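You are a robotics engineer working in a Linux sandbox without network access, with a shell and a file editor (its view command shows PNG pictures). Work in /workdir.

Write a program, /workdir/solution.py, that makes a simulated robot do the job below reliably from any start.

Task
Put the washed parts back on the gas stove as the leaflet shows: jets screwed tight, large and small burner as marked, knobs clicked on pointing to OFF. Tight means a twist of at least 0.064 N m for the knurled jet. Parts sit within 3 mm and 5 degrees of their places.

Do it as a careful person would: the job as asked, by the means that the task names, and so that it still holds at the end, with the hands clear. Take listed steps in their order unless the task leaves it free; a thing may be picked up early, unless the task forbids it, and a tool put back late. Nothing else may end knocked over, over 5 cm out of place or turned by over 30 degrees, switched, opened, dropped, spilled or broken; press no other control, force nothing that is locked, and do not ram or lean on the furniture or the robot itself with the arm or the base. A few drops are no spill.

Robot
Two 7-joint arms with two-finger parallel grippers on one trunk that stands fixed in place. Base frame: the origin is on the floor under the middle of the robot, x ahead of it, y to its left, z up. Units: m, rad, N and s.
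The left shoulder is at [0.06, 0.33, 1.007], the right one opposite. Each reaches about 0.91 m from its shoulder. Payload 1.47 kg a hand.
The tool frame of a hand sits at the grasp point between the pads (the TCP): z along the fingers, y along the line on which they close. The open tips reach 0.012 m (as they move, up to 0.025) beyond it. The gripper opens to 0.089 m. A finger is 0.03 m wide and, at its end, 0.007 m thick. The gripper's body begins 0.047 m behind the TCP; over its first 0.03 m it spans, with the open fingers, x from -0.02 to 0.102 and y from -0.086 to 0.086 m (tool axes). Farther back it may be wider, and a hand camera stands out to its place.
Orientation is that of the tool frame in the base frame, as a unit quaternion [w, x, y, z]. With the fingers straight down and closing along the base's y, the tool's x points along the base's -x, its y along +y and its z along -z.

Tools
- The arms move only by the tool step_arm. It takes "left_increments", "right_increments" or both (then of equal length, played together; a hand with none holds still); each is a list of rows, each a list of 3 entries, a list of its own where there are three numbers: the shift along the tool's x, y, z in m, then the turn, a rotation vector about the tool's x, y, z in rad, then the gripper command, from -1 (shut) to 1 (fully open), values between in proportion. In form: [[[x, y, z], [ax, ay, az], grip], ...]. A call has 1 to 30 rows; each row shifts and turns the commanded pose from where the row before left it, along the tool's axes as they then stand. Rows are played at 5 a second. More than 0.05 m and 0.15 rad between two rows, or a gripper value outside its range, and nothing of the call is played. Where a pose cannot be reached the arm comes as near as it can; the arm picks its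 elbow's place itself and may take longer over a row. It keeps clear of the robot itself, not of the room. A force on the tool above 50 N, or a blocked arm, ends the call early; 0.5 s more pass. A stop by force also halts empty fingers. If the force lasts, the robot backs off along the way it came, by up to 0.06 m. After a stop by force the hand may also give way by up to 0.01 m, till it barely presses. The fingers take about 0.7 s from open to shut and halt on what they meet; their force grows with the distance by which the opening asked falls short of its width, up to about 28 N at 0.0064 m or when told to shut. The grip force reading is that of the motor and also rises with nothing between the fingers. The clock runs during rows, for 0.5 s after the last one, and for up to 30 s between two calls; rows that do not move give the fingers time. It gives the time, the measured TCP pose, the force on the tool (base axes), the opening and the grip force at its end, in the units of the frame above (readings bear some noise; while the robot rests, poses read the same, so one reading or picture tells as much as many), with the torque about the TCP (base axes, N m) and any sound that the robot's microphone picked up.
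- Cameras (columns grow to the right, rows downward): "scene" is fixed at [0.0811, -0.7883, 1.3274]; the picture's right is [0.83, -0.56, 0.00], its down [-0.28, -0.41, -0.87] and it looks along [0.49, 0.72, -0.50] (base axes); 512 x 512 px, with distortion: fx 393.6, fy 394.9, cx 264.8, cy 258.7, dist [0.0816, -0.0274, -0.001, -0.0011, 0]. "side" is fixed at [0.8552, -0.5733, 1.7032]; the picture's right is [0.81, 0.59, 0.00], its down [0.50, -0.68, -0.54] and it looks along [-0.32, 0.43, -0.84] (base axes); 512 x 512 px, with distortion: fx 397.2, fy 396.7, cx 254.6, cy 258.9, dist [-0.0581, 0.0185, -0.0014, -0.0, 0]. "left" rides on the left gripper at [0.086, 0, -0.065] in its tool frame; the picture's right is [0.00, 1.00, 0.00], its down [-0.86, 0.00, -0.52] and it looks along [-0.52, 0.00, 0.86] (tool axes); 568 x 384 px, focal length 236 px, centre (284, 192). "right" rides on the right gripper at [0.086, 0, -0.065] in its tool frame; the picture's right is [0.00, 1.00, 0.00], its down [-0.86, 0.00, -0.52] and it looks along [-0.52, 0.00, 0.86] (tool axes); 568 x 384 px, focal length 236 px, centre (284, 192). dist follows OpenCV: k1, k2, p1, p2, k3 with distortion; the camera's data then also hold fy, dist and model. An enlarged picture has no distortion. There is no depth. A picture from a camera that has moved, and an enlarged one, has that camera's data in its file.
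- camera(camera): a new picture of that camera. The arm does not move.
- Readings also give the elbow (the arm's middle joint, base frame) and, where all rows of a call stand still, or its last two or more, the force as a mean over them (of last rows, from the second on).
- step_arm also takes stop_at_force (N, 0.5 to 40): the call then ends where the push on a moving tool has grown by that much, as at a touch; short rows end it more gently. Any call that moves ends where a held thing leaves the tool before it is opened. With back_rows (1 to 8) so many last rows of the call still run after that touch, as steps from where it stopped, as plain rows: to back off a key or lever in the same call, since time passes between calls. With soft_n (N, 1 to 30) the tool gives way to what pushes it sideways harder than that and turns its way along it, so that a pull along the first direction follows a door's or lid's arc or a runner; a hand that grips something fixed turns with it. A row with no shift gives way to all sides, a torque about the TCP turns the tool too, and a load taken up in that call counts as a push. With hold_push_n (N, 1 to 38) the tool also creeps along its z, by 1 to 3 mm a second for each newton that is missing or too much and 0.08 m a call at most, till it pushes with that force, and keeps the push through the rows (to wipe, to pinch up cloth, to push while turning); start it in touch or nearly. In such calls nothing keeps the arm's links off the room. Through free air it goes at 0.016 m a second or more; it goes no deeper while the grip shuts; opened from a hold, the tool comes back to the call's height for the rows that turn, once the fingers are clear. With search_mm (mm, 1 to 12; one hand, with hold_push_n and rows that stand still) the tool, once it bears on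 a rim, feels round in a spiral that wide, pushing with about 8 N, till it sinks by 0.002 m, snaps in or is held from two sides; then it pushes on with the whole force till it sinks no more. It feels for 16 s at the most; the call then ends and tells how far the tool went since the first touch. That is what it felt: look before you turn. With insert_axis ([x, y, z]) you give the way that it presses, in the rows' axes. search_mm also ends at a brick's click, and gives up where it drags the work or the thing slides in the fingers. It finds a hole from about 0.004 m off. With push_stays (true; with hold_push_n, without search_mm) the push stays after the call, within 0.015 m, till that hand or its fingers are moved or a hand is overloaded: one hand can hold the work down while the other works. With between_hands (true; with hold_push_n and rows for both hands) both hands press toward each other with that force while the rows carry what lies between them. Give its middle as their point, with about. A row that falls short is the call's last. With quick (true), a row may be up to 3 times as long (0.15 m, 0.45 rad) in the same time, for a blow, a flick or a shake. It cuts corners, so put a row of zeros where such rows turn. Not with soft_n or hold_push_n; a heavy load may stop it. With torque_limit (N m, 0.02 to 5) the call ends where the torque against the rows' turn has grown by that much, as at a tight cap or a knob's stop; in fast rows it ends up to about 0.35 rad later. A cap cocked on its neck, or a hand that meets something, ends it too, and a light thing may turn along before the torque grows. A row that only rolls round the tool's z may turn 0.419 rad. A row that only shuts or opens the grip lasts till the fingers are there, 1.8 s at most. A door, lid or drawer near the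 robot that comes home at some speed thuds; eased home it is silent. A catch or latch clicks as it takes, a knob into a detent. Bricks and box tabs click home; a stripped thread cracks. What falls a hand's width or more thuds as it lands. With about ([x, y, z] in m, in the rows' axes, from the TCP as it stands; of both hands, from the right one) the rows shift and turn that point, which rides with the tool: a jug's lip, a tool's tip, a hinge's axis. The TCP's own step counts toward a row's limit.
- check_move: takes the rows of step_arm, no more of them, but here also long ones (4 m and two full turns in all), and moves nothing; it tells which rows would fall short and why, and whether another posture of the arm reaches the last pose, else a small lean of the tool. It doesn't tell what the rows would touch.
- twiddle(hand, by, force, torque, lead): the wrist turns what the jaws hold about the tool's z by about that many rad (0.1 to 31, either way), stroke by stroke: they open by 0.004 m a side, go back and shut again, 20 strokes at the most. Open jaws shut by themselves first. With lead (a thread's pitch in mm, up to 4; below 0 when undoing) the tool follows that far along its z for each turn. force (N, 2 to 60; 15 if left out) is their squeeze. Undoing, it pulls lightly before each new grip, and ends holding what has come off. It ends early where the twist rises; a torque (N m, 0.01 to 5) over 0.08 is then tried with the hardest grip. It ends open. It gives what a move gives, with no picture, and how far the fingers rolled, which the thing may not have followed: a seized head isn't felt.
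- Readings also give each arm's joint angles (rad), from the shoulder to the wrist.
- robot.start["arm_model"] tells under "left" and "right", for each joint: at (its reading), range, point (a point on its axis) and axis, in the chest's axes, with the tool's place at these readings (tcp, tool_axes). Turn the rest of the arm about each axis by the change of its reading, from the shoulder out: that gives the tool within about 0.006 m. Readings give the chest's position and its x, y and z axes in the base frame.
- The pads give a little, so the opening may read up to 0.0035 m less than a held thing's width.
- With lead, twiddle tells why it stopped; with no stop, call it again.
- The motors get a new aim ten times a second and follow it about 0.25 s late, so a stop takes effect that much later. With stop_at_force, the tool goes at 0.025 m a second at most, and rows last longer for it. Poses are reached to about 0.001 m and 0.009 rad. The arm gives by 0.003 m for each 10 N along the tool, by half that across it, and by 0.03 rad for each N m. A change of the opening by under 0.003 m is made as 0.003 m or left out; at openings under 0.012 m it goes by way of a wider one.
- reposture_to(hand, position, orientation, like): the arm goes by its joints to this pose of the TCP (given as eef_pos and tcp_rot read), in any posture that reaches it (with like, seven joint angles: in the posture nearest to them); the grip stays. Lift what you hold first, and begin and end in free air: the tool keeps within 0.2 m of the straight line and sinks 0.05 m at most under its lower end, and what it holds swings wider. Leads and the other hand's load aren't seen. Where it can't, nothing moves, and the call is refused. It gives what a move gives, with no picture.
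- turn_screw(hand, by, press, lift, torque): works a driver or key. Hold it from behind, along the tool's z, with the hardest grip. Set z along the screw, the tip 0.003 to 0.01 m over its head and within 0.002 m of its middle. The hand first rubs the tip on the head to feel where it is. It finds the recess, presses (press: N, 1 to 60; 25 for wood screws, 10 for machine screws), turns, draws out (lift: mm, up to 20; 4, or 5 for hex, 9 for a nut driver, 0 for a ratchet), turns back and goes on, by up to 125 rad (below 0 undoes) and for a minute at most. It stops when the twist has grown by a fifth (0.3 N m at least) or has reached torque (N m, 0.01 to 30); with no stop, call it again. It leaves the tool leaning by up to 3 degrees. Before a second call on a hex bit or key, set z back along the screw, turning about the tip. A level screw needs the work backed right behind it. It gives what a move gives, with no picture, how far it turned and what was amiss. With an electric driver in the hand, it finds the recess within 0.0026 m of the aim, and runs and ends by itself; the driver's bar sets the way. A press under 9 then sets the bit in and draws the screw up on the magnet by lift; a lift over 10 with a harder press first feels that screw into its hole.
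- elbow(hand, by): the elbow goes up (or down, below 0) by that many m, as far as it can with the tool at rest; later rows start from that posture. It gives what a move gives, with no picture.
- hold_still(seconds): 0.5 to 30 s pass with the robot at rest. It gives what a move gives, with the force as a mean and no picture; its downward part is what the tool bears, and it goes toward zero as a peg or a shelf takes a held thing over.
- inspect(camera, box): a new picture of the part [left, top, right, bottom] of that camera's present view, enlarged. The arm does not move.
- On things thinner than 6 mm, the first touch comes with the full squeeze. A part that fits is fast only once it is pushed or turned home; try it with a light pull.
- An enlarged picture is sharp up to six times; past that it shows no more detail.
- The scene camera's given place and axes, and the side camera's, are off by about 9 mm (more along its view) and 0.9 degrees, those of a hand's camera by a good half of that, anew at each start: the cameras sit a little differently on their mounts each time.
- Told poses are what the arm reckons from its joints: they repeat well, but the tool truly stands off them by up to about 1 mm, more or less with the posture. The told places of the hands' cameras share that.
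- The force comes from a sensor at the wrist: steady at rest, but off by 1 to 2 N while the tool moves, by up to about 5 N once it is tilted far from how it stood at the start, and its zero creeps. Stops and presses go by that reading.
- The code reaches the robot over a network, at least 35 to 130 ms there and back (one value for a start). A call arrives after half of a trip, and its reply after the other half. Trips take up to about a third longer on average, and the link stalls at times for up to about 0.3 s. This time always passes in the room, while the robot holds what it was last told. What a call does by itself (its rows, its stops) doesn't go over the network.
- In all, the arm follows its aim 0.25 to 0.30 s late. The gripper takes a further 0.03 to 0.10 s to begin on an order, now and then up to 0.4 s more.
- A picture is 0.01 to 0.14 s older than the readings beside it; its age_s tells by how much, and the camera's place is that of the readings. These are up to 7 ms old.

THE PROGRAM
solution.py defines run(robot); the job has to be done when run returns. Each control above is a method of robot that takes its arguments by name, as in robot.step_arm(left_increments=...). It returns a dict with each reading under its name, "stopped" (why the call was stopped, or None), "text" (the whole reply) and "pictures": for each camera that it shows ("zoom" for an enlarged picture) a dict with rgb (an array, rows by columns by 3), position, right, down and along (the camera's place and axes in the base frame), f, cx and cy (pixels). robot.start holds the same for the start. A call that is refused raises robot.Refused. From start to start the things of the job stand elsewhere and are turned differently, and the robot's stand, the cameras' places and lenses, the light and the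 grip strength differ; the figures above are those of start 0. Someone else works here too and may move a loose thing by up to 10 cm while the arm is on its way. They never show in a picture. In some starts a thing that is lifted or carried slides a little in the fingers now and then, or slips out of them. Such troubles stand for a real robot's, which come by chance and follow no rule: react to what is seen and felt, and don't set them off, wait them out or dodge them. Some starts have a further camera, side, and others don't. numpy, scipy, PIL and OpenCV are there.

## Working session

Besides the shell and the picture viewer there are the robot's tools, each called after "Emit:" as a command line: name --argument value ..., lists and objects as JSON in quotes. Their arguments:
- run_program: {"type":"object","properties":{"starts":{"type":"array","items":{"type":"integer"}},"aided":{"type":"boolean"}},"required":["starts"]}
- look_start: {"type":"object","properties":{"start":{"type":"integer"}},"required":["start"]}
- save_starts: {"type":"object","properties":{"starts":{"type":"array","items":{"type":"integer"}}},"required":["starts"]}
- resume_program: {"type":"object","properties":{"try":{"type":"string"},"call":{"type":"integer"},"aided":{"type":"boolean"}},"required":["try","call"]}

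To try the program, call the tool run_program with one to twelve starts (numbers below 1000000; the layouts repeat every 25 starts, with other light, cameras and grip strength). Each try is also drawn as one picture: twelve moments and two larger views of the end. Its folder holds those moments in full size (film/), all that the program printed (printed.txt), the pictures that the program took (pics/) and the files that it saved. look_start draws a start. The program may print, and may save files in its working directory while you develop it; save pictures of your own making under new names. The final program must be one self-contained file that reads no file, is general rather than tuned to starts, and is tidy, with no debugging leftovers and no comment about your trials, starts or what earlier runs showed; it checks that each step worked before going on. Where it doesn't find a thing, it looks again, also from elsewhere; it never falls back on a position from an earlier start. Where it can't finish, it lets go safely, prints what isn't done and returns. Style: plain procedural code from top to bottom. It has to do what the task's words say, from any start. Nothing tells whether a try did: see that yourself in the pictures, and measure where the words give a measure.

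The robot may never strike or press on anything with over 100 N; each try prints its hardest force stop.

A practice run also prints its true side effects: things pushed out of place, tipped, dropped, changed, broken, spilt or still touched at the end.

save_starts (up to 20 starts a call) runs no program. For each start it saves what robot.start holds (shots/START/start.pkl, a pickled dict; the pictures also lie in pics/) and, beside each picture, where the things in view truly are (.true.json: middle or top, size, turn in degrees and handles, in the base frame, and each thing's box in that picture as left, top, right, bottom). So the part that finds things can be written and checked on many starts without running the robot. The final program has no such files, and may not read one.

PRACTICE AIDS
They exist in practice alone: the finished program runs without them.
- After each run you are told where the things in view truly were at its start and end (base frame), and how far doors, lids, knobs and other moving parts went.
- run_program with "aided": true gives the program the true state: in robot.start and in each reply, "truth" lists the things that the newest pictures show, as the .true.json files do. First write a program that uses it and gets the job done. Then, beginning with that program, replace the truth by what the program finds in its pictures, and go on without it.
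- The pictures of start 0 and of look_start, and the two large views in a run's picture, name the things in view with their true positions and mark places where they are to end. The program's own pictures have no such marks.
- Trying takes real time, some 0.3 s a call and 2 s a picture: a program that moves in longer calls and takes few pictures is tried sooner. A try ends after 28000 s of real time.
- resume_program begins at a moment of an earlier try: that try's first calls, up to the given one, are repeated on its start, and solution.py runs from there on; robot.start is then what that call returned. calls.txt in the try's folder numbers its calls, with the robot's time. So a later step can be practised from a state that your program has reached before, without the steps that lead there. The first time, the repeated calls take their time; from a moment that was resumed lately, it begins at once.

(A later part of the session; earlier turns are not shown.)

```bash
cd /workdir && ls && cat p1_head.py p2_vision.py
```

```text
ba.py
ba2.py
body.py
dbg.py
dv.py
dv2.py
exp.py
lib0.py
mont.py
mounts.pkl
p1_head.py
p2_vision.py
p3_motion.py
p4_look.py
pics
rh.py
runs
shots
solution.py
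start0
tr.py
v0.py
"""Put the washed parts back on the two-burner gas stove, in the order of its leaflet."""
import cv2
import numpy as np
from scipy.optimize import least_squares
from scipy.spatial.transform import Rotation

MM = 0.001
UP = np.array([0.0, 0.0, 1.0])

# The robot.
FULL_OPENING = 0.0888
MAX_STRETCH = 0.638  # shoulder to wrist; the straight arm measures 0.649
MAX_TWIST = 150  # degrees between the camera's side of the hand and the way out from the shoulder
CAMERA_AT = np.array([0.086, 0.0, -0.065])  # tool frame
CAMERA_LOOKS = np.array([-0.5182, 0.0, 0.8553])
LOOK_DOWN = 31.2  # tilt of the tool at which its camera looks straight down

# Shapes in mm. A part's frame has its origin in the middle of its underside and z up its axis.
# "outline" is the cut (radius, height) of the turned body, "blocks" are (x0, x1, y0, y1, z0, z1).
SHAPES = {
    "post": dict(outline=[(0, 0), (13, 0), (13, 13), (12, 14), (5.1, 14), (4.1, 13), (4.1, 3), (0, 3)]),
    "stem": dict(outline=[(0, 0), (3, 0), (3, 15.2), (2.2, 16), (0, 16)]),
    "jet": dict(outline=[(0, 0), (2.8, 0), (3.5, 0.7), (3.5, 5.5), (7.2, 5.5), (7.2, 16.4), (6.5, 17.5), (0.7, 17.5),
                         (0.7, 16), (0, 16)]),
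    "dish": dict(outline=[(13.8, 0), (68, 0), (68, 13), (66.2, 13), (63.6, 4), (13.8, 3)]),
    "large base": dict(outline=[(13.7, 0), (18, 0), (18, 19), (29, 25), (29, 30), (23.4, 30), (23.4, 33), (22.4, 34),
                                (21.4, 34), (20.7, 30), (13.7, 30)]),
    "small base": dict(outline=[(13.7, 0), (18, 0), (18, 19), (22, 25), (22, 30), (16.4, 30), (16.4, 33), (15.4, 34),
                                (14.4, 34), (13.7, 30)]),
    "large ring": dict(outline=[(24.8, 0), (28.8, 0), (29, 10.2), (28.2, 11), (24.8, 11), (24.1, 10.2), (24.1, 0.7)]),
    "small ring": dict(outline=[(17.8, 0), (21.8, 0), (22, 10.2), (21.2, 11), (17.8, 11), (17.1, 10.2), (17.1, 0.7)]),
    "large cap": dict(outline=[(0, 0), (22.2, 0), (23.4, 1.2), (23.4, 5.7), (29.4, 5.7), (29.4, 10.4), (28.4, 11.6),
                               (0, 11.7)]),
    "small cap": dict(outline=[(0, 0), (15.2, 0), (16.4, 1.2), (16.4, 5.7), (22.4, 5.7), (22.4, 10.4), (21.4, 11.6),
                               (0, 11.7)]),
    "support": dict(outline=[(69.2, 1), (75.8, 1), (75.8, 8), (69.2, 8)],
                    blocks=[(22, 76, -3.5, 3.5, 56, 64), (69.5, 76, -3.5, 3.5, 8, 64)], copies=4),
    "knob": dict(outline=[(4.2, 0), (18, 0), (18, 7), (17, 8), (0, 8), (0, 6), (3.3, 6), (3.3, 0.9)],
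                 blocks=[(-17, 17, -5, 5, 8, 21.7), (4, 15, -2, 2, 21.7, 22)]),
}


# ---------------------------------------------------------------- geometry

def turn(vector):
    return Rotation.from_rotvec(vector).as_matrix()


def unit(v):
    return v / np.maximum(np.linalg.norm(v, axis=-1, keepdims=True), 1e-12)


def swing(a, b):
    """The shortest rotation that takes direction a to direction b."""
    axis = np.cross(a, b)
    if np.linalg.norm(axis) < 1e-9:
        return np.eye(3) if a @ b > 0 else turn(np.pi * unit(np.cross(a, [0.6, 0.8, 0.1])))
    return turn(unit(axis) * np.arctan2(np.linalg.norm(axis), a @ b))


def lean(rot):
    """Angle in degrees between a part's axis and the vertical."""
    return np.degrees(np.arccos(np.clip(rot[2, 2], -1, 1)))


def tip_reach(opening):
    """How far the finger tips reach beyond the TCP at this opening."""
    return np.sqrt(0.055 ** 2 - (opening / 2 - 0.009) ** 2) - 0.030


def make_model(shape):
    """Edge points with their tangents, and a look-up table of the solid, for one shape."""
    outline = np.array(shape["outline"], float) * MM
    radius, height = outline.max(axis=0)
    points, tangents, blocks = [], [], []
    for r, h in outline[outline[:, 0] > 0]:
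        a = np.linspace(0, 2 * np.pi, int(np.clip(90 * np.sqrt(r / radius), 16, 90)), endpoint=False)
        points.append(np.c_[r * np.cos(a), r * np.sin(a), np.full(len(a), h)])
        tangents.append(np.c_[-np.sin(a), np.cos(a), np.zeros(len(a))])
    copies = shape.get("copies", 1)
    for block in np.array(shape.get("blocks", []), float).reshape(-1, 3, 2) * MM:
        height = max(height, block[2, 1])
        for k in range(copies):
            spin = turn(UP * 2 * np.pi * k / copies)
            low, high = np.sort(spin @ block, axis=1).T
            blocks.append((low, high))
            for axis in range(3):
                count = int((high - low)[axis] / (radius / 12))
                for corner in range(4 * (count > 1)):
                    edge = np.tile(low, (count, 1))
                    edge[:, axis] += (high - low)[axis] * (np.arange(count) + 0.5) / count
                    for other, upper in (((axis + 1) % 3, corner & 1), ((axis + 2) % 3, corner & 2)):
                        if upper:
                            edge[:, other] = high[other]
                    points.append(edge)
                    tangents.append(np.tile(np.eye(3)[axis], (count, 1)))
    solid = np.zeros((int(height / 1e-4) + 6, int(radius / 1e-4) + 6), np.uint8)
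    cv2.fillPoly(solid, [np.round(outline / 1e-4).astype(np.int32) + [0, 1]], 1)
    walls = [(a, b) for a, b in zip(outline, outline[1:]) if b[1] - a[1] > 3 * MM and abs(a[0] - b[0]) < MM]
    return dict(points=np.vstack(points), tangents=np.vstack(tangents), blocks=blocks, walls=walls,
                solid=cv2.erode(solid, np.ones((5, 5))) > 0, radius=radius, height=height)


MODELS = {kind: make_model(shape) for kind, shape in SHAPES.items()}


def middle(part):
    return part["pos"] + part["rot"][:, 2] * MODELS[part["kind"]]["height"] / 2


def blocked(points, eye, low, high):
    """Which of the lines from the points to the eye pass through the box."""
    ray = eye - points + 1e-12
    a, b = (low - points) / ray, (high - points) / ray
    return np.maximum(np.minimum(a, b).max(axis=1), 0) < np.minimum(np.maximum(a, b).min(axis=1), 1)


def visible_edges(part, view):
    """The part's edge points and tangents (base frame) that neither the part nor the fingers hide."""
    model = MODELS[part["kind"]]
    eye = (view["eye"] - part["pos"]) @ part["rot"]
    points, tangents = [model["points"]], [model["tangents"]]
    bearing, distance = np.arctan2(eye[1], eye[0]), np.hypot(eye[0], eye[1])
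    for (r, h0), (_, h1) in model["walls"]:
        if distance > r + 0.15 * abs(eye[2]):
            h = np.linspace(h0, h1, 2 + int(10 * (h1 - h0) / model["radius"] * distance / np.linalg.norm(eye)))[1:-1]
            for a in bearing + np.arccos(r / distance) * np.array([-1, 1]):
                points.append(np.c_[np.full(len(h), r * np.cos(a)), np.full(len(h), r * np.sin(a)), h])
                tangents.append(np.tile(UP, (len(h), 1)))
    points, tangents = np.vstack(points), np.vstack(tangents)
    depth = min(2 * model["radius"] + model["height"], 1.2 * model["height"] / max(abs(unit(eye)[2]), 0.05))
    ray = points[:, None] + unit(eye - points)[:, None] * (depth * np.linspace(0.1, 1, 36) ** 2)[:, None]
    rows, cols = model["solid"].shape
    seen = ~model["solid"][np.clip(ray[..., 2] / 1e-4 + 1, 0, rows - 1).astype(int),
                           np.minimum(np.hypot(ray[..., 0], ray[..., 1]) / 1e-4, cols - 1).astype(int)].any(axis=1)
    points, tangents = points[seen], tangents[seen]
    for low, high in model["blocks"]:
        seen = ~blocked(points, eye, low + 1e-4, high - 1e-4)
        points, tangents = points[seen], tangents[seen]
    points, tangents = part["pos"] + points @ part["rot"].T, tangents @ part["rot"].T
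    tcp, rot = view["tool"]
    local, eye = (points - tcp) @ rot, (view["eye"] - tcp) @ rot
    half, tip = view["opening"] / 2, tip_reach(view["opening"])
    seen = np.ones(len(points), bool)
    for side in (-1, 1):
        for outer, end in ((0.008, tip), (0.016, tip - 0.007), (0.045, tip - 0.04)):
            y0, y1 = sorted((side * half, side * (half + outer)))
            seen &= ~blocked(local, eye, np.array([-0.016, y0, -0.08]), np.array([0.016, y1, end]))
    return points[seen], tangents[seen]


# ---------------------------------------------------------------- pictures

def mounted(picture, mount):
    """The camera's true place and axes, given how it sits off its told mount (shift, turn)."""
    axes = Rotation.from_matrix(np.array([picture["right"], picture["down"], picture["along"]])).as_matrix()
    return np.asarray(picture["position"]) + mount[:3] @ axes, turn(mount[3:]) @ axes


def project(view, points):
    d = (points - view["eye"]) @ view["axes"].T
    return d[..., :2] / np.maximum(d[..., 2:], 1e-3) * view["f"] + view["centre"]


def on_level(view, pixels, z):
    """Where the sight lines through the pixels meet the level z."""
    d = (np.asarray(pixels, float) - view["centre"]) / view["f"]
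    ray = d @ view["axes"][:2] + view["axes"][2]
    return view["eye"] + ray * (z - view["eye"][2]) / np.minimum(ray[..., 2:], -1e-3)


def colours(view, points):
    """The picture's colours at the points; nan for those outside it."""
    pixels = project(view, points).reshape(-1, 1, 2).astype(np.float32)
    found = cv2.remap(view["smooth"], pixels, None, cv2.INTER_LINEAR, borderValue=[np.nan] * 3)
    return found.reshape(points.shape)


def make_view(picture, mount, tool, opening):
    """A picture with its camera and its edge points, found to a fraction of a pixel."""
    smooth = cv2.GaussianBlur(picture["rgb"].astype(np.float32), (0, 0), 0.9)
    gx, gy = cv2.Sobel(smooth, cv2.CV_32F, 1, 0) / 8, cv2.Sobel(smooth, cv2.CV_32F, 0, 1) / 8
    a, b = (gx * gx - gy * gy).sum(axis=2), 2 * (gx * gy).sum(axis=2)
    a, b = cv2.GaussianBlur(a, (0, 0), 0.6), cv2.GaussianBlur(b, (0, 0), 0.6)
    size, angle = np.sqrt(np.hypot(a, b)), np.arctan2(b, a) / 2
    normal = np.dstack([np.cos(angle), np.sin(angle)])
    grid = np.dstack(np.meshgrid(*(np.arange(n, dtype=np.float32) for n in size.shape[::-1])))
    ahead, behind = (cv2.remap(size, grid + s * normal, None, cv2.INTER_LINEAR) for s in (1, -1))
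    noise = max(float(np.median(size)), 0.5)
    ridge = (size >= ahead) & (size > behind) & (size > 2 * noise)
    ridge[:2] = ridge[-2:] = ridge[:, :2] = ridge[:, -2:] = False
    size, ahead, behind, normal = size[ridge], ahead[ridge], behind[ridge], normal[ridge]
    spots = grid[ridge] + normal * (0.5 * (behind - ahead) / (ahead + behind - 2 * size))[:, None]
    index = np.zeros(ridge.shape, np.float32)
    index[ridge] = 1 + np.arange(len(spots))
    index = np.where(ridge, index, cv2.dilate(index, np.ones((2, 2)))).astype(int)
    eye, axes = mounted(picture, mount)
    return dict(picture=picture, smooth=smooth, eye=eye, axes=axes, f=picture["f"], tool=tool, opening=opening,
                centre=np.array([picture["cx"], picture["cy"]]) - 0.5, index=index,
                spots=np.vstack([[0, 0], spots]), normals=np.vstack([[1, 0], normal]),
                weights=np.r_[0, 1 - (2 * noise / size) ** 1.2])


def match_edges(view, points, tangents, spread):
    """For each model edge point: how far along its normal the picture's edges lie, and how sure that is."""
    pixels = project(view, points)
    rows, cols = view["index"].shape
    inside = (pixels > 3).all(axis=1) & (pixels < [cols - 4, rows - 4]).all(axis=1)
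    points, tangents, pixels = points[inside], tangents[inside], pixels[inside]
    along = unit(project(view, points + 1e-4 * tangents) - pixels)
    normal = np.c_[-along[:, 1], along[:, 0]]
    local = (points - view["eye"]) @ view["axes"].T
    scale = view["f"] / local[:, 2]
    sigma = max(spread * view["f"] / np.linalg.norm(local.sum(axis=0) / max(len(local), 1) + 1e-3), 0.8)
    steps = np.arange(-np.ceil(2.3 * sigma), np.ceil(2.3 * sigma) + 1)
    probe = np.rint(pixels[:, None] + normal[:, None] * steps[:, None]).astype(int)
    hit = view["index"][np.clip(probe[..., 1], 0, rows - 1), np.clip(probe[..., 0], 0, cols - 1)]
    i, j = np.nonzero(hit)
    hit = hit[i, j]
    gap = ((view["spots"][hit] - pixels[i]) * normal[i]).sum(axis=1)
    agree = (view["normals"][hit] * normal[i]).sum(axis=1) ** 2
    weight = view["weights"][hit] * agree ** 12 * np.exp(-0.5 * (gap / sigma) ** 2)
    total = np.bincount(i, weight, len(points))
    best = np.zeros(len(points))
    np.maximum.at(best, i, weight)
    offset = np.bincount(i, weight * gap, len(points)) / (total + 1e-9)
    slope = np.c_[normal, -(normal * local[:, :2]).sum(axis=1) / local[:, 2]] @ view["axes"]
    return points, slope, offset / scale, best, scale / sigma


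def edge_score(part, views):
    """Share (0 to 1) of the part's visible edges that the pictures show where they should be."""
    found = [match_edges(view, *visible_edges(part, view), 0.2 * MM)[3] for view in views]
    found = np.concatenate(found)
    return found.sum() / max(len(found), 40)


def settle(part, views, spread, slack):
    """Slide a part's model onto the edges in the pictures, from about `spread` away.

    slack holds how far it may well be off along and about x, y and z."""
    part = dict(part)
    firmness = 1 / np.maximum(np.array(slack, float), 1e-7) ** 2
    moved = np.zeros(6)
    while True:
        edges = [visible_edges(part, view) for view in views]
        for _ in range(3):
            centre = middle(part)
            lhs, rhs = np.diag(firmness), -firmness * moved
            for view, (points, tangents) in zip(views, edges):
                points, slope, offset, sure, sharpness = match_edges(view, points, tangents, spread)
                jacobian = np.c_[slope, np.cross(points - centre, slope)]
                weighted = jacobian * (0.3 * sure * sharpness ** 2)[:, None]
                lhs, rhs = lhs + weighted.T @ jacobian, rhs + weighted.T @ offset
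            step = 1.3 * np.linalg.solve(lhs + np.diag(firmness) * 0.3, rhs)
            moved += step
            spin = turn(step[3:])
            part.update(pos=centre + step[:3] + spin @ (part["pos"] - centre), rot=spin @ part["rot"])
            edges = [(centre + step[:3] + (p - centre) @ spin.T, t @ spin.T) for p, t in edges]
        if spread < 0.16 * MM:
            part["score"] = edge_score(part, views)
            return part
        spread *= 0.55


def fit(guesses, views, spread, slack):
    """The best fit from several guesses, polished by small shakes out of near misses."""
    best = max((settle(guess, views, spread, slack) for guess in guesses), key=lambda p: p["score"])
    axes = views[-1]["axes"]
    for shift in np.vstack([axes[:2], -axes[:2], 3 * axes[2], -3 * axes[2]]) * 0.8 * MM:
        shift = shift * (np.array(slack[:3]) > 0.5 * MM)
        other = settle(dict(best, pos=best["pos"] + shift), views, 0.4 * MM, slack)
        if other["score"] > best["score"]:
            best = other
    return best


def edge_maps(view, cell):
    """Coarse maps of where the picture has edges, one map for each of twelve directions."""
    store = view.setdefault("maps", {})
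    if cell not in store:
        rows, cols = view["index"].shape
        maps = np.zeros((12, rows // cell + 1, cols // cell + 1), np.float32)
        u, v = np.clip((view["spots"] + 0.5) // cell, 0, None).astype(int).T
        angle = np.arctan2(view["normals"][:, 1], view["normals"][:, 0])
        for k in range(12):
            np.maximum.at(maps[k], (v, u), view["weights"] * np.cos(angle - k * np.pi / 12) ** 24)
            maps[k] = 0.75 * cv2.dilate(maps[k], np.ones((3, 3))) + 0.25 * cv2.dilate(maps[k], np.ones((2, 2)))
        store[cell] = maps
    return store[cell]


def sightings(guess, view, radius, count=1, level=True):
    """The best places, within the radius, to which the guess can be shifted to fit the picture's edges.

    With level it keeps its height; without, it keeps its distance from the camera."""
    centre = middle(guess)
    depth = (centre - view["eye"]) @ view["axes"][2]
    points, tangents = visible_edges(guess, view)
    if len(points) < 20 or depth < 0.03:
        return []
    points, tangents = points[::1 + len(points) // 220], tangents[::1 + len(points) // 220]
    cell = max(1, int(round(0.7 * MM * view["f"] / depth)))
    maps = edge_maps(view, cell)
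    pixels = project(view, points)
    along = project(view, points + 1e-4 * tangents) - pixels
    bins = np.rint(np.arctan2(along[:, 0], -along[:, 1]) * 12 / np.pi).astype(int) % 12
    home = project(view, centre)
    offsets = np.rint((pixels - home) / cell).astype(int)
    span = radius * view["f"] / depth
    u0, v0 = np.maximum((home - span) // cell, 0).astype(int)
    u1, v1 = np.minimum((home + span) // cell + 1, maps.shape[:0:-1]).astype(int)
    pad = np.abs(offsets).max()
    if u1 <= u0 or v1 <= v0 or pad > 600:
        return []
    maps = np.pad(maps, ((0, 0), (pad, pad), (pad, pad)))
    votes = np.zeros((v1 - v0, u1 - u0), np.float32)
    for k, (du, dv) in zip(bins, offsets + pad):
        votes += maps[k, v0 + dv:v1 + dv, u0 + du:u1 + du]
    votes = cv2.GaussianBlur(votes, (0, 0), 0.7) / len(bins)
    found = []
    for _ in range(count):
        _, score, _, (u, v) = cv2.minMaxLoc(votes)
        cv2.circle(votes, (u, v), 5, 0, -1)
        pixel = (np.array([u + u0, v + v0]) + 0.5) * cell - 0.5
        if level:
            shift = on_level(view, pixel, centre[2]) - centre
        else:
            shift = (pixel - home) / view["f"] * depth @ view["axes"][:2]
        found.append(dict(guess, pos=guess["pos"] + shift, score=score))
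    return found
```

```bash
cd /workdir && cat p3_motion.py p4_look.py dbg.py exp.py; cat dv.py dv2.py tr.py
```

```text
# ---------------------------------------------------------------- arm motion

class Trouble(Exception):
    """A step did not work out."""


def tool_rot(heading, tilt):
    """Fingers down with the camera's side toward the heading, then the tips swung that way by the tilt (degrees)."""
    return turn(UP * np.radians(heading)) @ np.diag([1.0, -1.0, -1.0]) @ turn([0, np.radians(tilt), 0])


def heading_of(rot):
    return np.degrees(np.arctan2(rot[0, 1], -rot[1, 1]))


def wrapped(angle):
    return (angle + 180) % 360 - 180


def outward(hand, point):
    """The heading from the hand's shoulder to a point."""
    return np.degrees(np.arctan2(point[1] - hand["shoulder"][1], point[0] - hand["shoulder"][0]))


def stretch(hand, pos, rot):
    """Distance from shoulder to wrist with the tool at this pose."""
    d = pos - 0.2467 * rot[:, 2] - hand["shoulder"]
    along = d @ rot[:, 2]
    return np.hypot(along, np.linalg.norm(d - along * rot[:, 2]) - 0.076)


def reachable(hand, pos, rot):
    twist = abs(wrapped(heading_of(rot) - outward(hand, pos)))
    return 0.24 < stretch(hand, pos, rot) < MAX_STRETCH and twist < MAX_TWIST


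def read(hand, reply):
    """Take over the readings of a reply."""
    name = hand["name"]
    w, x, y, z = reply[name + "_tcp_rot"]
    hand.update(at=np.array(reply[name + "_eef_pos"], float), axes=Rotation.from_quat([x, y, z, w]).as_matrix(),
                opening=reply[name + "_width"], force=np.array(reply[name + "_wrist_force"], float),
                torque=np.array(reply[name + "_wrist_torque"], float), roll=reply[name + "_joint angles"][6],
                reply=reply)


def resync(hand, share=1.0):
    """Draw the pose that the hand is believed to be told toward the one that it reads."""
    error = Rotation.from_matrix(hand["axes"] @ hand["rot"].T).as_rotvec()
    hand["pos"] = hand["pos"] + share * (hand["at"] - hand["pos"])
    hand["rot"] = turn(share * error) @ hand["rot"]


def grip_for(opening):
    return float(np.clip(2 * opening / FULL_OPENING - 1, -1, 1))


def play(hand, poses, **options):
    """Take the hand through closely spaced poses. Returns False if it was stopped or fell short."""
    for first in range(0, len(poses), 30):
        rows, start = [], hand["pos"]
        for pos, rot in poses[first:first + 30]:
            rows.append([(hand["rot"].T @ (pos - hand["pos"])).tolist(),
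                         Rotation.from_matrix(hand["rot"].T @ rot).as_rotvec().tolist(), hand["grip"]])
            hand["pos"], hand["rot"] = np.array(pos, float), rot
        reply = hand["robot"].step_arm(**{hand["name"] + "_increments": rows}, **options)
        read(hand, reply)
        trace(hand, "play", len(rows), options)
        if reply["stopped"] or "out of reach" in reply["text"]:
            way = unit(hand["pos"] - start)
            on_line = start + way * ((hand["at"] - start) @ way)
            told = hand["rot"]
            resync(hand)
            if "stop_at_force" in options and np.linalg.norm(on_line - hand["at"]) < 3 * MM:
                hand["pos"] = on_line
            return False
    return True


def line(hand, pos, rot=None, step=0.04, start=None):
    """Poses along a straight line; the wrist turns the way that keeps clear of its stop."""
    pos0, rot0 = start or (hand["pos"], hand["rot"])
    rot = rot0 if rot is None else rot
    twist0 = wrapped(heading_of(rot0) - outward(hand, pos0))
    if start is None:
        twist0 += 360 * np.round((hand["side"] * np.degrees(hand["roll"]) - twist0) / 360)
    sweep = outward(hand, pos) + wrapped(heading_of(rot) - outward(hand, pos)) - outward(hand, pos0) - twist0
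    spin = UP * np.radians(sweep)
    rest = Rotation.from_matrix((turn(spin) @ rot0).T @ rot).as_rotvec()
    angle = np.linalg.norm(spin - 0) + np.linalg.norm(rest)
    count = int(max(np.linalg.norm(pos - pos0) / step, angle / 0.145)) + 1
    return [(pos0 + (pos - pos0) * t, turn(spin * t) @ rot0 @ turn(rest * t)) for t in np.arange(1, count + 1) / count]


def move(hand, *stations, step=0.04):
    """Move through free air by way of (position, rotation) stations."""
    poses = []
    for pos, rot in stations:
        poses += line(hand, np.array(pos, float), rot, step, poses[-1] if poses else None)
    if not play(hand, poses):
        raise Trouble("the %s arm was stopped on its way" % hand["name"])
    resync(hand, 0.3)


def feel(hand, pos, force, step):
    """Move in a straight line until something pushes back. Returns whether it got there."""
    return play(hand, line(hand, np.array(pos, float), step=step), stop_at_force=force)


def set_jaws(hand, opening):
    """Open the jaws that wide, or with 0 shut them on what lies between."""
    hand["grip"] = grip_for(opening)
    play(hand, [(hand["pos"], hand["rot"])] * 2)


def photograph(hand, point, radius):
    """An enlarged view of what lies within the radius of a point, through the hand's camera."""
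    rot = hand["axes"]
    told = dict(position=hand["at"] + rot @ CAMERA_AT, right=rot[:, 1], along=rot @ CAMERA_LOOKS,
                down=np.cross(rot @ CAMERA_LOOKS, rot[:, 1]))
    eye, axes = mounted(told, hand["mount"])
    local = axes @ (point - eye)
    rows, cols = hand["lens"]["rgb"].shape[:2]
    scale = hand["lens"]["f"] / max(local[2], 0.03)
    half = np.clip(radius * scale * np.linalg.norm(local) / max(local[2], 0.03), rows / 12, rows / 2)
    half = np.array([half * cols / rows, half])
    centre = np.clip(local[:2] * scale + [hand["lens"]["cx"], hand["lens"]["cy"]], half, [cols, rows] - half)
    box = np.clip(np.rint(np.r_[centre - half, centre + half]), 0, [cols, rows, cols, rows])
    picture = hand["robot"].inspect(camera=hand["name"], box=[int(n) for n in box])["pictures"]["zoom"]
    return make_view(picture, hand["mount"], (hand["at"], rot), hand["opening"])


def aimed(point, rot, distance):
    """The TCP position at which the hand's camera looks at the point from that distance."""
    return point - rot @ (CAMERA_AT + CAMERA_LOOKS * distance)


def make_hand(robot, name):
    start = robot.start
    shoulder = np.array(start["chest position"]) + start["arm_model"][name]["point"][1]
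    hand = dict(robot=robot, name=name, side=1 if name == "left" else -1, shoulder=shoulder, grip=1.0,
                mount=np.zeros(6), lens=start["pictures"][name], holds=None)
    read(hand, start)
    hand.update(pos=hand["at"], rot=hand["axes"])
    return hand


# ---------------------------------------------------------------- calibration

def calibrate(hand, stems):
    """Find how the hand's camera sits on its mount by viewing both knob stems from several sides."""
    target = (middle(stems[0]) + middle(stems[1])) / 2
    seen = []
    spots = np.array([middle(stem) for stem in stems])

    def misfit(x):
        errors = [x[:3] / 0.02, x[3:6] / 0.04, (x[6:] - spots.ravel()) / 0.1]
        for view, k, pixel in seen:
            eye, axes = mounted(view["picture"], x[:6])
            point = x[6 + 3 * k:9 + 3 * k]
            error = project(dict(view, eye=eye, axes=axes), point) - pixel
            errors.append(error / view["f"] * np.linalg.norm(point - eye) / MM)
        return np.concatenate(errors)

    solution = np.r_[np.zeros(6), spots.ravel()]
    for twist, tilt, distance in ((0, 31, 0.3), (0, 31, 0.17), (0, 55, 0.19), (-80, 5, 0.17), (0, 0, 0.17), (80, 5, 0.17)):
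        rot = tool_rot(outward(hand, target) + twist, tilt)
        move(hand, (aimed(target, rot, distance), rot))
        for k, stem in enumerate(stems):
            guess = dict(stem, pos=stem["pos"] + solution[6 + 3 * k:9 + 3 * k] - spots[k])
            view = photograph(hand, middle(guess), 0.025)
            guesses = sightings(guess, view, 0.02, 3, level=False)
            found = fit(guesses, [view], 0.8 * MM, [4 * MM] * 3 + [0] * 3) if guesses else None
            trace(hand, "stem", k, found and round(found["score"], 2))
            if found and found["score"] > 0.35:
                seen.append((view, k, project(view, middle(found))))
        solution = least_squares(misfit, solution, x_scale=MM, loss="soft_l1", f_scale=0.3).x
        hand["mount"] = solution[:6]
    errors = np.abs(misfit(solution)[12:]).reshape(-1, 2).max(axis=1)
    trace(hand, "mount", solution[:3] / MM, np.degrees(solution[3:6]), solution[6:], errors)
    if (errors < 0.6).sum() < 9:
        raise Trouble("the %s camera could not be calibrated" % hand["name"])
    return [dict(stem, pos=stem["pos"] + solution[6 + 3 * k:9 + 3 * k] - spots[k]) for k, stem in enumerate(stems)]

import pickle as _pk
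np.set_printoptions(precision=4, suppress=True, linewidth=200)
def trace(hand, tag, *a):
    if tag == "play":
        r = hand["reply"]
        extra = [l[:200] for l in r['text'].split('\n') if not l.startswith(('left_', 'right_', 'chest', 'time_s', 'stopped')) and 'joints allow' not in l and 'stops so far' not in l]
        print("  %6.1f %s n%d at %s err %s F %s T %s w %.1f %s %s %s" % (r["time_s"], hand["name"][0], a[0], hand["at"], np.round((hand["at"] - hand["pos"]) * 1e3, 1), hand["force"], hand["torque"], hand["opening"] * 1e3, a[1] or "", (r["stopped"] or "")[:75], " | ".join(extra)))
    else:
        print("#", tag, *[np.round(x, 4) if isinstance(x, (np.ndarray, float)) else x for x in a])
def truth(hand, name=None):
    T = hand["robot"].camera(camera="side" if "side" in hand["robot"].start["pictures"] else "scene").get("truth", [])
    T = T["things"] if isinstance(T, dict) else T
    return [t for t in T if name is None or name in t["name"]]

def run(robot):
    L,R=make_hand(robot,'left'),make_hand(robot,'right')
    c=np.array(truth(R,'gas stove')[0]['centre'])
    for h in(L,R): move(h,([0.42,0.45*h['side'],1.08],tool_rot(0,0)))
    h=R
    stems=calibrate(h,[dict(kind='stem',pos=np.array([c[0]-0.096,c[1]+s*0.046,0.808]),rot=np.eye(3)) for s in(-1,1)])
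    jet=truth(R,'jet');print(jet)
    P=np.array([0.448,0.058,0.75]);rot=tool_rot(40,0)
    move(h,(P+[0,0,0.15],rot));set_jaws(h,0.03);move(h,(P+[0,0,0.06],rot));feel(h,P+[0,0,0.0325],4,0.005);set_jaws(h,0)
    rel=rot.T@(P-h['at'])
    post=dict(kind='post',pos=np.array([c[0]+0.030,c[1]-0.09,0.808]),rot=np.eye(3))
    rot=tool_rot(20,0)
    move(h,(P+[0,0,0.13],None),(post['pos']+[0,0,0.075],rot))
    v=photograph(h,post['pos'],0.025);post=fit(sightings(post,v,0.015,2),[v],MM,[.004]*3+[0]*3);print(post)
    j=dict(kind='jet',pos=h['at']+rot@rel,rot=np.eye(3));v=photograph(h,middle(j),0.018);j=fit(sightings(j,v,0.006,2,False),[v],MM,[.002]*3+[.05]*3);print(j,rot.T@(j['pos']-h['at']),rel)
    tgt=h['at']+post['pos']+[0,0,0.014]-j['pos'];print('mouth',tgt)
    move(h,(tgt+[0,0,0.003],None));feel(h,tgt-[0,0,0.008],4,0.001);print('depth',(tgt-h['at'])*1e3,truth(h,'jet'))
    photograph(h,post['pos']+[0,0,0.014],0.025)
    for i in range(10):
        r=robot.twiddle(hand='right',by=3.14,force=15,torque=0.075,lead=1.0);read(h,r);resync(h);trace(h,'play',0,'twiddle');print(r['stopped'],[(t['centre'],t['yaw'],t['tilt']) for t in truth(h,'jet')])
        if 'twist' in r['text'] or 'tight' in r['text']: 
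            if i>0 and 'no stop' not in r['text']: pass
        if r['stopped']: break
    photograph(h,post['pos']+[0,0,0.014],0.025)
import pickle,cv2,numpy as np
def load(run):
    L,T=pickle.load(open(f'runs/{run}/data.pkl','rb'))
    for p in L: p['rgb']=cv2.imdecode(p['rgb'],1)
    return L,T
def sheet(ims,cols,scale=1.0,out='pics/m.png'):
    ims=[cv2.resize(i,None,fx=scale,fy=scale,interpolation=cv2.INTER_AREA if scale<1 else cv2.INTER_CUBIC) for i in ims]
    h=max(i.shape[0] for i in ims);w=max(i.shape[1] for i in ims)
    M=np.zeros((h*((len(ims)+cols-1)//cols),w*cols,3),np.uint8)
    for k,i in enumerate(ims): M[k//cols*h:k//cols*h+i.shape[0],k%cols*w:k%cols*w+i.shape[1]]=i
    cv2.imwrite(out,M[...,::-1])
from dv import *
exec(open('p1_head.py').read());exec(open('p2_vision.py').read())
M=pickle.load(open('mounts.pkl','rb'))
def V(p,m): return make_view(p,m,p['pose'],p['width'])
def draw(view,parts,col=(255,0,255),k=1):
    im=cv2.resize(view['picture']['rgb'],None,fx=k,fy=k,interpolation=cv2.INTER_CUBIC)
    for part in parts:
        for u,v in (project(view,visible_edges(part,view)[0])+0.5)*k-0.5: cv2.circle(im,(int(np.clip(u,-99,9999)*16),int(np.clip(v,-99,9999)*16)),14,col,-1,cv2.LINE_AA,4)
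    return im
KIND={'knurled jet':'jet','drip dish':'dish','gas knob':'knob','pan support':'support'}
def kind(n): return KIND.get(n) or n.replace('burner ','').replace('flame ','')
def tpart(t):
    k=kind(t['name']);yaw=np.radians(t['yaw']+(45 if k=='support' else 90 if k=='knob' else 0))
    return dict(kind=k,pos=np.array([*t['centre'][:2],t['foot_top_z'][0]]),rot=turn(UP*yaw))
import json,glob,sys,pickle
def truth(n):
    T={}
    for f in sorted(glob.glob(f'shots/{n}/pics/*.true.json')):
        for t in json.load(open(f))['things']:
            T[(t['name'],tuple(t['centre']))]=t
    return sorted(T.values(),key=lambda t:(t['name'],t['centre'][1]))
if __name__=='__main__':
  for n in sys.argv[1:]:
    s=pickle.load(open(f'shots/{n}/start.pkl','rb'))
    print('---',n,list(s['pictures']),s['left_eef_pos'],s['right_eef_pos'],s['chest position'])
    for t in truth(n):
        print('  ',t['name'],t['centre'],t['size'],t['yaw'],t['tilt'],t['foot_top_z'],{k:v for k,v in t.items() if k not in('name','centre','size','yaw','tilt','foot_top_z','box')})
```

```bash
cd /workdir && python tr.py 9 8 11; ls runs; cat runs/009_start9/printed.txt | tail -30 | cut -c1-400
```

```text
--- 9 ['scene', 'right', 'left', 'side'] [0.4201, 0.2951, 1.015] [0.4543, -0.0879, 1.0371] [-0.0001, -0.0001, 1.0069]
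   draining board [0.58, -0.01, 0.748] [0.97, 0.35, 0.016] -90.0 0 [0.74, 0.756] {}
   drip dish [0.445, -0.334, 0.756] [0.136, 0.136, 0.013] -178.0 0 [0.75, 0.763] {}
   drip dish [0.504, 0.298, 0.756] [0.136, 0.136, 0.013] 86.0 0 [0.75, 0.763] {}
   gas knob [0.421, -0.151, 0.761] [0.036, 0.036, 0.022] 50.0 0 [0.75, 0.772] {}
   gas knob [0.41, -0.019, 0.761] [0.036, 0.036, 0.022] 41.0 0 [0.75, 0.772] {}
   gas stove [0.619, -0.01, 0.787] [0.38, 0.258, 0.074] -90.0 0 [0.75, 0.824] {}
   knurled jet [0.448, 0.058, 0.759] [0.015, 0.015, 0.018] -163.0 0 [0.75, 0.767] {}
   knurled jet [0.456, 0.184, 0.759] [0.015, 0.015, 0.018] -34.0 0 [0.75, 0.767] {}
   large burner base [0.744, -0.456, 0.767] [0.058, 0.058, 0.034] 73.0 0 [0.75, 0.784] {}
   large burner cap [0.517, -0.464, 0.756] [0.059, 0.059, 0.012] -17.0 0 [0.75, 0.762] {}
   large flame ring [0.618, 0.444, 0.755] [0.058, 0.058, 0.011] -128.0 0 [0.75, 0.761] {}
   pan support [0.665, -0.305, 0.782] [0.152, 0.152, 0.064] -90.0 0 [0.75, 0.814] {}
   pan support [0.665, 0.285, 0.782] [0.152, 0.152, 0.064] -90.0 0 [0.75, 0.814] {}
   small burner base [0.695, 0.42, 0.767] [0.044, 0.044, 0.034] -90.0 0 [0.75, 0.784] {}
   small burner cap [0.48, 0.42, 0.756] [0.045, 0.045, 0.012] -90.0 0 [0.75, 0.762] {}
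   small flame ring [0.609, -0.429, 0.755] [0.044, 0.044, 0.011] -179.0 0 [0.75, 0.761] {}
--- 8 ['scene', 'right', 'left', 'side'] [0.4119, 0.2111, 1.0446] [0.4396, -0.1451, 1.041] [0.0, 0.0001, 1.007]
   draining board [0.68, -0.06, 0.748] [0.97, 0.35, 0.016] -90.0 0 [0.74, 0.756] {}
   drip dish [0.585, -0.35, 0.756] [0.136, 0.136, 0.013] -90.0 0 [0.75, 0.763] {}
   drip dish [0.585, 0.23, 0.756] [0.136, 0.136, 0.013] -90.0 0 [0.75, 0.763] {}
   gas knob [0.53, -0.139, 0.761] [0.036, 0.036, 0.022] -162.0 0 [0.75, 0.772] {}
   gas knob [0.506, 0.106, 0.761] [0.036, 0.036, 0.022] 13.0 0 [0.75, 0.772] {}
   gas stove [0.719, -0.06, 0.787] [0.38, 0.258, 0.074] -90.0 0 [0.75, 0.824] {}
   knurled jet [0.487, -0.242, 0.747] [0.015, 0.015, 0.018] 94.0 90 [0.739, 0.756] {}
   knurled jet [0.534, -0.197, 0.759] [0.015, 0.015, 0.018] -88.0 0 [0.75, 0.767] {}
   large burner base [0.795, -0.49, 0.767] [0.058, 0.058, 0.034] -90.0 0 [0.75, 0.784] {}
   large burner cap [0.563, -0.5, 0.756] [0.059, 0.059, 0.012] 138.0 0 [0.75, 0.762] {}
   large flame ring [0.695, 0.385, 0.755] [0.058, 0.058, 0.011] -61.0 0 [0.75, 0.761] {}
   pan support [0.765, -0.355, 0.782] [0.152, 0.152, 0.064] -90.0 0 [0.75, 0.814] {}
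   pan support [0.765, 0.235, 0.782] [0.152, 0.152, 0.064] -90.0 0 [0.75, 0.814] {}
   small burner base [0.836, 0.365, 0.767] [0.044, 0.044, 0.034] 77.0 0 [0.75, 0.784] {}
   small burner cap [0.58, 0.394, 0.756] [0.045, 0.045, 0.012] 99.0 0 [0.75, 0.762] {}
   small flame ring [0.721, -0.492, 0.755] [0.044, 0.044, 0.011] -90.0 0 [0.75, 0.761] {}
--- 11 ['scene', 'right', 'left', 'side'] [0.3351, 0.2007, 1.1242] [0.3745, -0.1144, 1.0964] [0.0, -0.0, 1.0069]
   draining board [0.577, -0.047, 0.748] [0.97, 0.35, 0.016] -90.0 0 [0.74, 0.756] {}
   drip dish [0.455, -0.336, 0.756] [0.136, 0.136, 0.013] -89.0 0 [0.75, 0.763] {}
   drip dish [0.482, 0.243, 0.756] [0.136, 0.136, 0.013] -90.0 0 [0.75, 0.763] {}
   gas knob [0.394, -0.143, 0.758] [0.036, 0.036, 0.022] -64.0 30 [0.736, 0.78] {}
   gas knob [0.412, 0.039, 0.761] [0.036, 0.036, 0.022] 19.0 0 [0.75, 0.772] {}
   gas stove [0.616, -0.047, 0.787] [0.38, 0.258, 0.074] -90.0 0 [0.75, 0.824] {}
   knurled jet [0.37, -0.22, 0.749] [0.015, 0.015, 0.018] -101.0 180 [0.74, 0.757] {}
   knurled jet [0.408, 0.106, 0.759] [0.015, 0.015, 0.018] 109.0 0 [0.75, 0.767] {}
   large burner base [0.737, -0.478, 0.767] [0.058, 0.058, 0.034] -145.0 0 [0.75, 0.784] {}
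   large burner cap [0.406, -0.483, 0.756] [0.059, 0.059, 0.012] 104.0 0 [0.75, 0.762] {}
   large flame ring [0.588, 0.383, 0.755] [0.058, 0.058, 0.011] -90.0 0 [0.75, 0.761] {}
   pan support [0.686, -0.336, 0.782] [0.152, 0.152, 0.064] 98.0 0 [0.75, 0.814] {}
   pan support [0.662, 0.248, 0.782] [0.152, 0.152, 0.064] -90.0 0 [0.75, 0.814] {}
   small burner base [0.673, 0.393, 0.767] [0.044, 0.044, 0.034] 158.0 0 [0.75, 0.784] {}
   small burner cap [0.504, 0.371, 0.756] [0.045, 0.045, 0.012] 1.0 0 [0.75, 0.762] {}
   small flame ring [0.604, -0.5, 0.755] [0.044, 0.044, 0.011] -176.0 0 [0.75, 0.761] {}
002_start1
003_start0
004_start11
005_start9
006_start9
007_start0
007_start1
007_start11
007_start3
007_start4
007_start8
008_start9
009_start9
     5.1 l n22 at [0.4204 0.4496 1.0812] err [ 0.4 -0.4  1.2] F [ 0.1 -0.1  0.1] T [0.01 0.01 0.01] w 88.8   
    10.2 r n22 at [ 0.4198 -0.4504  1.0801] err [-0.2 -0.4  0.1] F [0.3 0.  0.1] T [0.01 0.05 0.01] w 88.8   
    13.8 r n11 at [ 0.4902 -0.033   1.0161] err [-0.6 -0.7  0.1] F [ 0.2 -0.2 -0.1] T [0.02 0.01 0.03] w 88.8   
# stem 0 0.83
# stem 1 0.84
    15.8 r n4 at [ 0.4898 -0.0336  0.8855] err [-0.6 -1.1 -0.5] F [ 0.8 -0.4  0.5] T [0.03 0.12 0.05] w 88.8   
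# stem 0 0.84
# stem 1 0.84
    17.8 r n3 at [ 0.4625 -0.052   0.8815] err [-0.7 -0.6 -0.6] F [ 0.2 -0.4  0.2] T [0.02 0.03 0.05] w 88.8   
# stem 0 0.87
# stem 1 0.73
    22.5 r n16 at [ 0.5191 -0.0075  0.8964] err [-0.4 -1.   0.1] F [0.3 0.  0.5] T [-0.01  0.05  0.  ] w 88.8   
# stem 0 0.81
# stem 1 0.7
    25.9 r n11 at [ 0.522  -0.0099  0.8964] err [-2.7 -1.1 -0. ] F [ 0.2  0.2 -0.1] T [-0.04  0.04  0.  ] w 88.8   right hand out of reach, approached as far as the arm can: row 11 (row 11: joint 6 at its end (1 is at the shoulder); short by 0.002 m and 0.07 rad)
Traceback (most recent call last):
  File "solution.py", line 537, in run
    stems=calibrate(h,[dict(kind='stem',pos=np.array([c[0]-0.096,c[1]+s*0.046,0.808]),rot=np.eye(3)) for s in(-1,1)])
  File "solution.py", line 501, in calibrate
    move(hand, (aimed(target, rot, distance), rot))
    ~~~~^^^^^^^^^^^^^^^^^^^^^^^^^^^^^^^^^^^^^^^^^^^
  File "solution.py", line 434, in move
    raise Trouble("the %s arm was stopped on its way" % hand["name"])
<run_path>.Trouble: the right arm was stopped on its way
```

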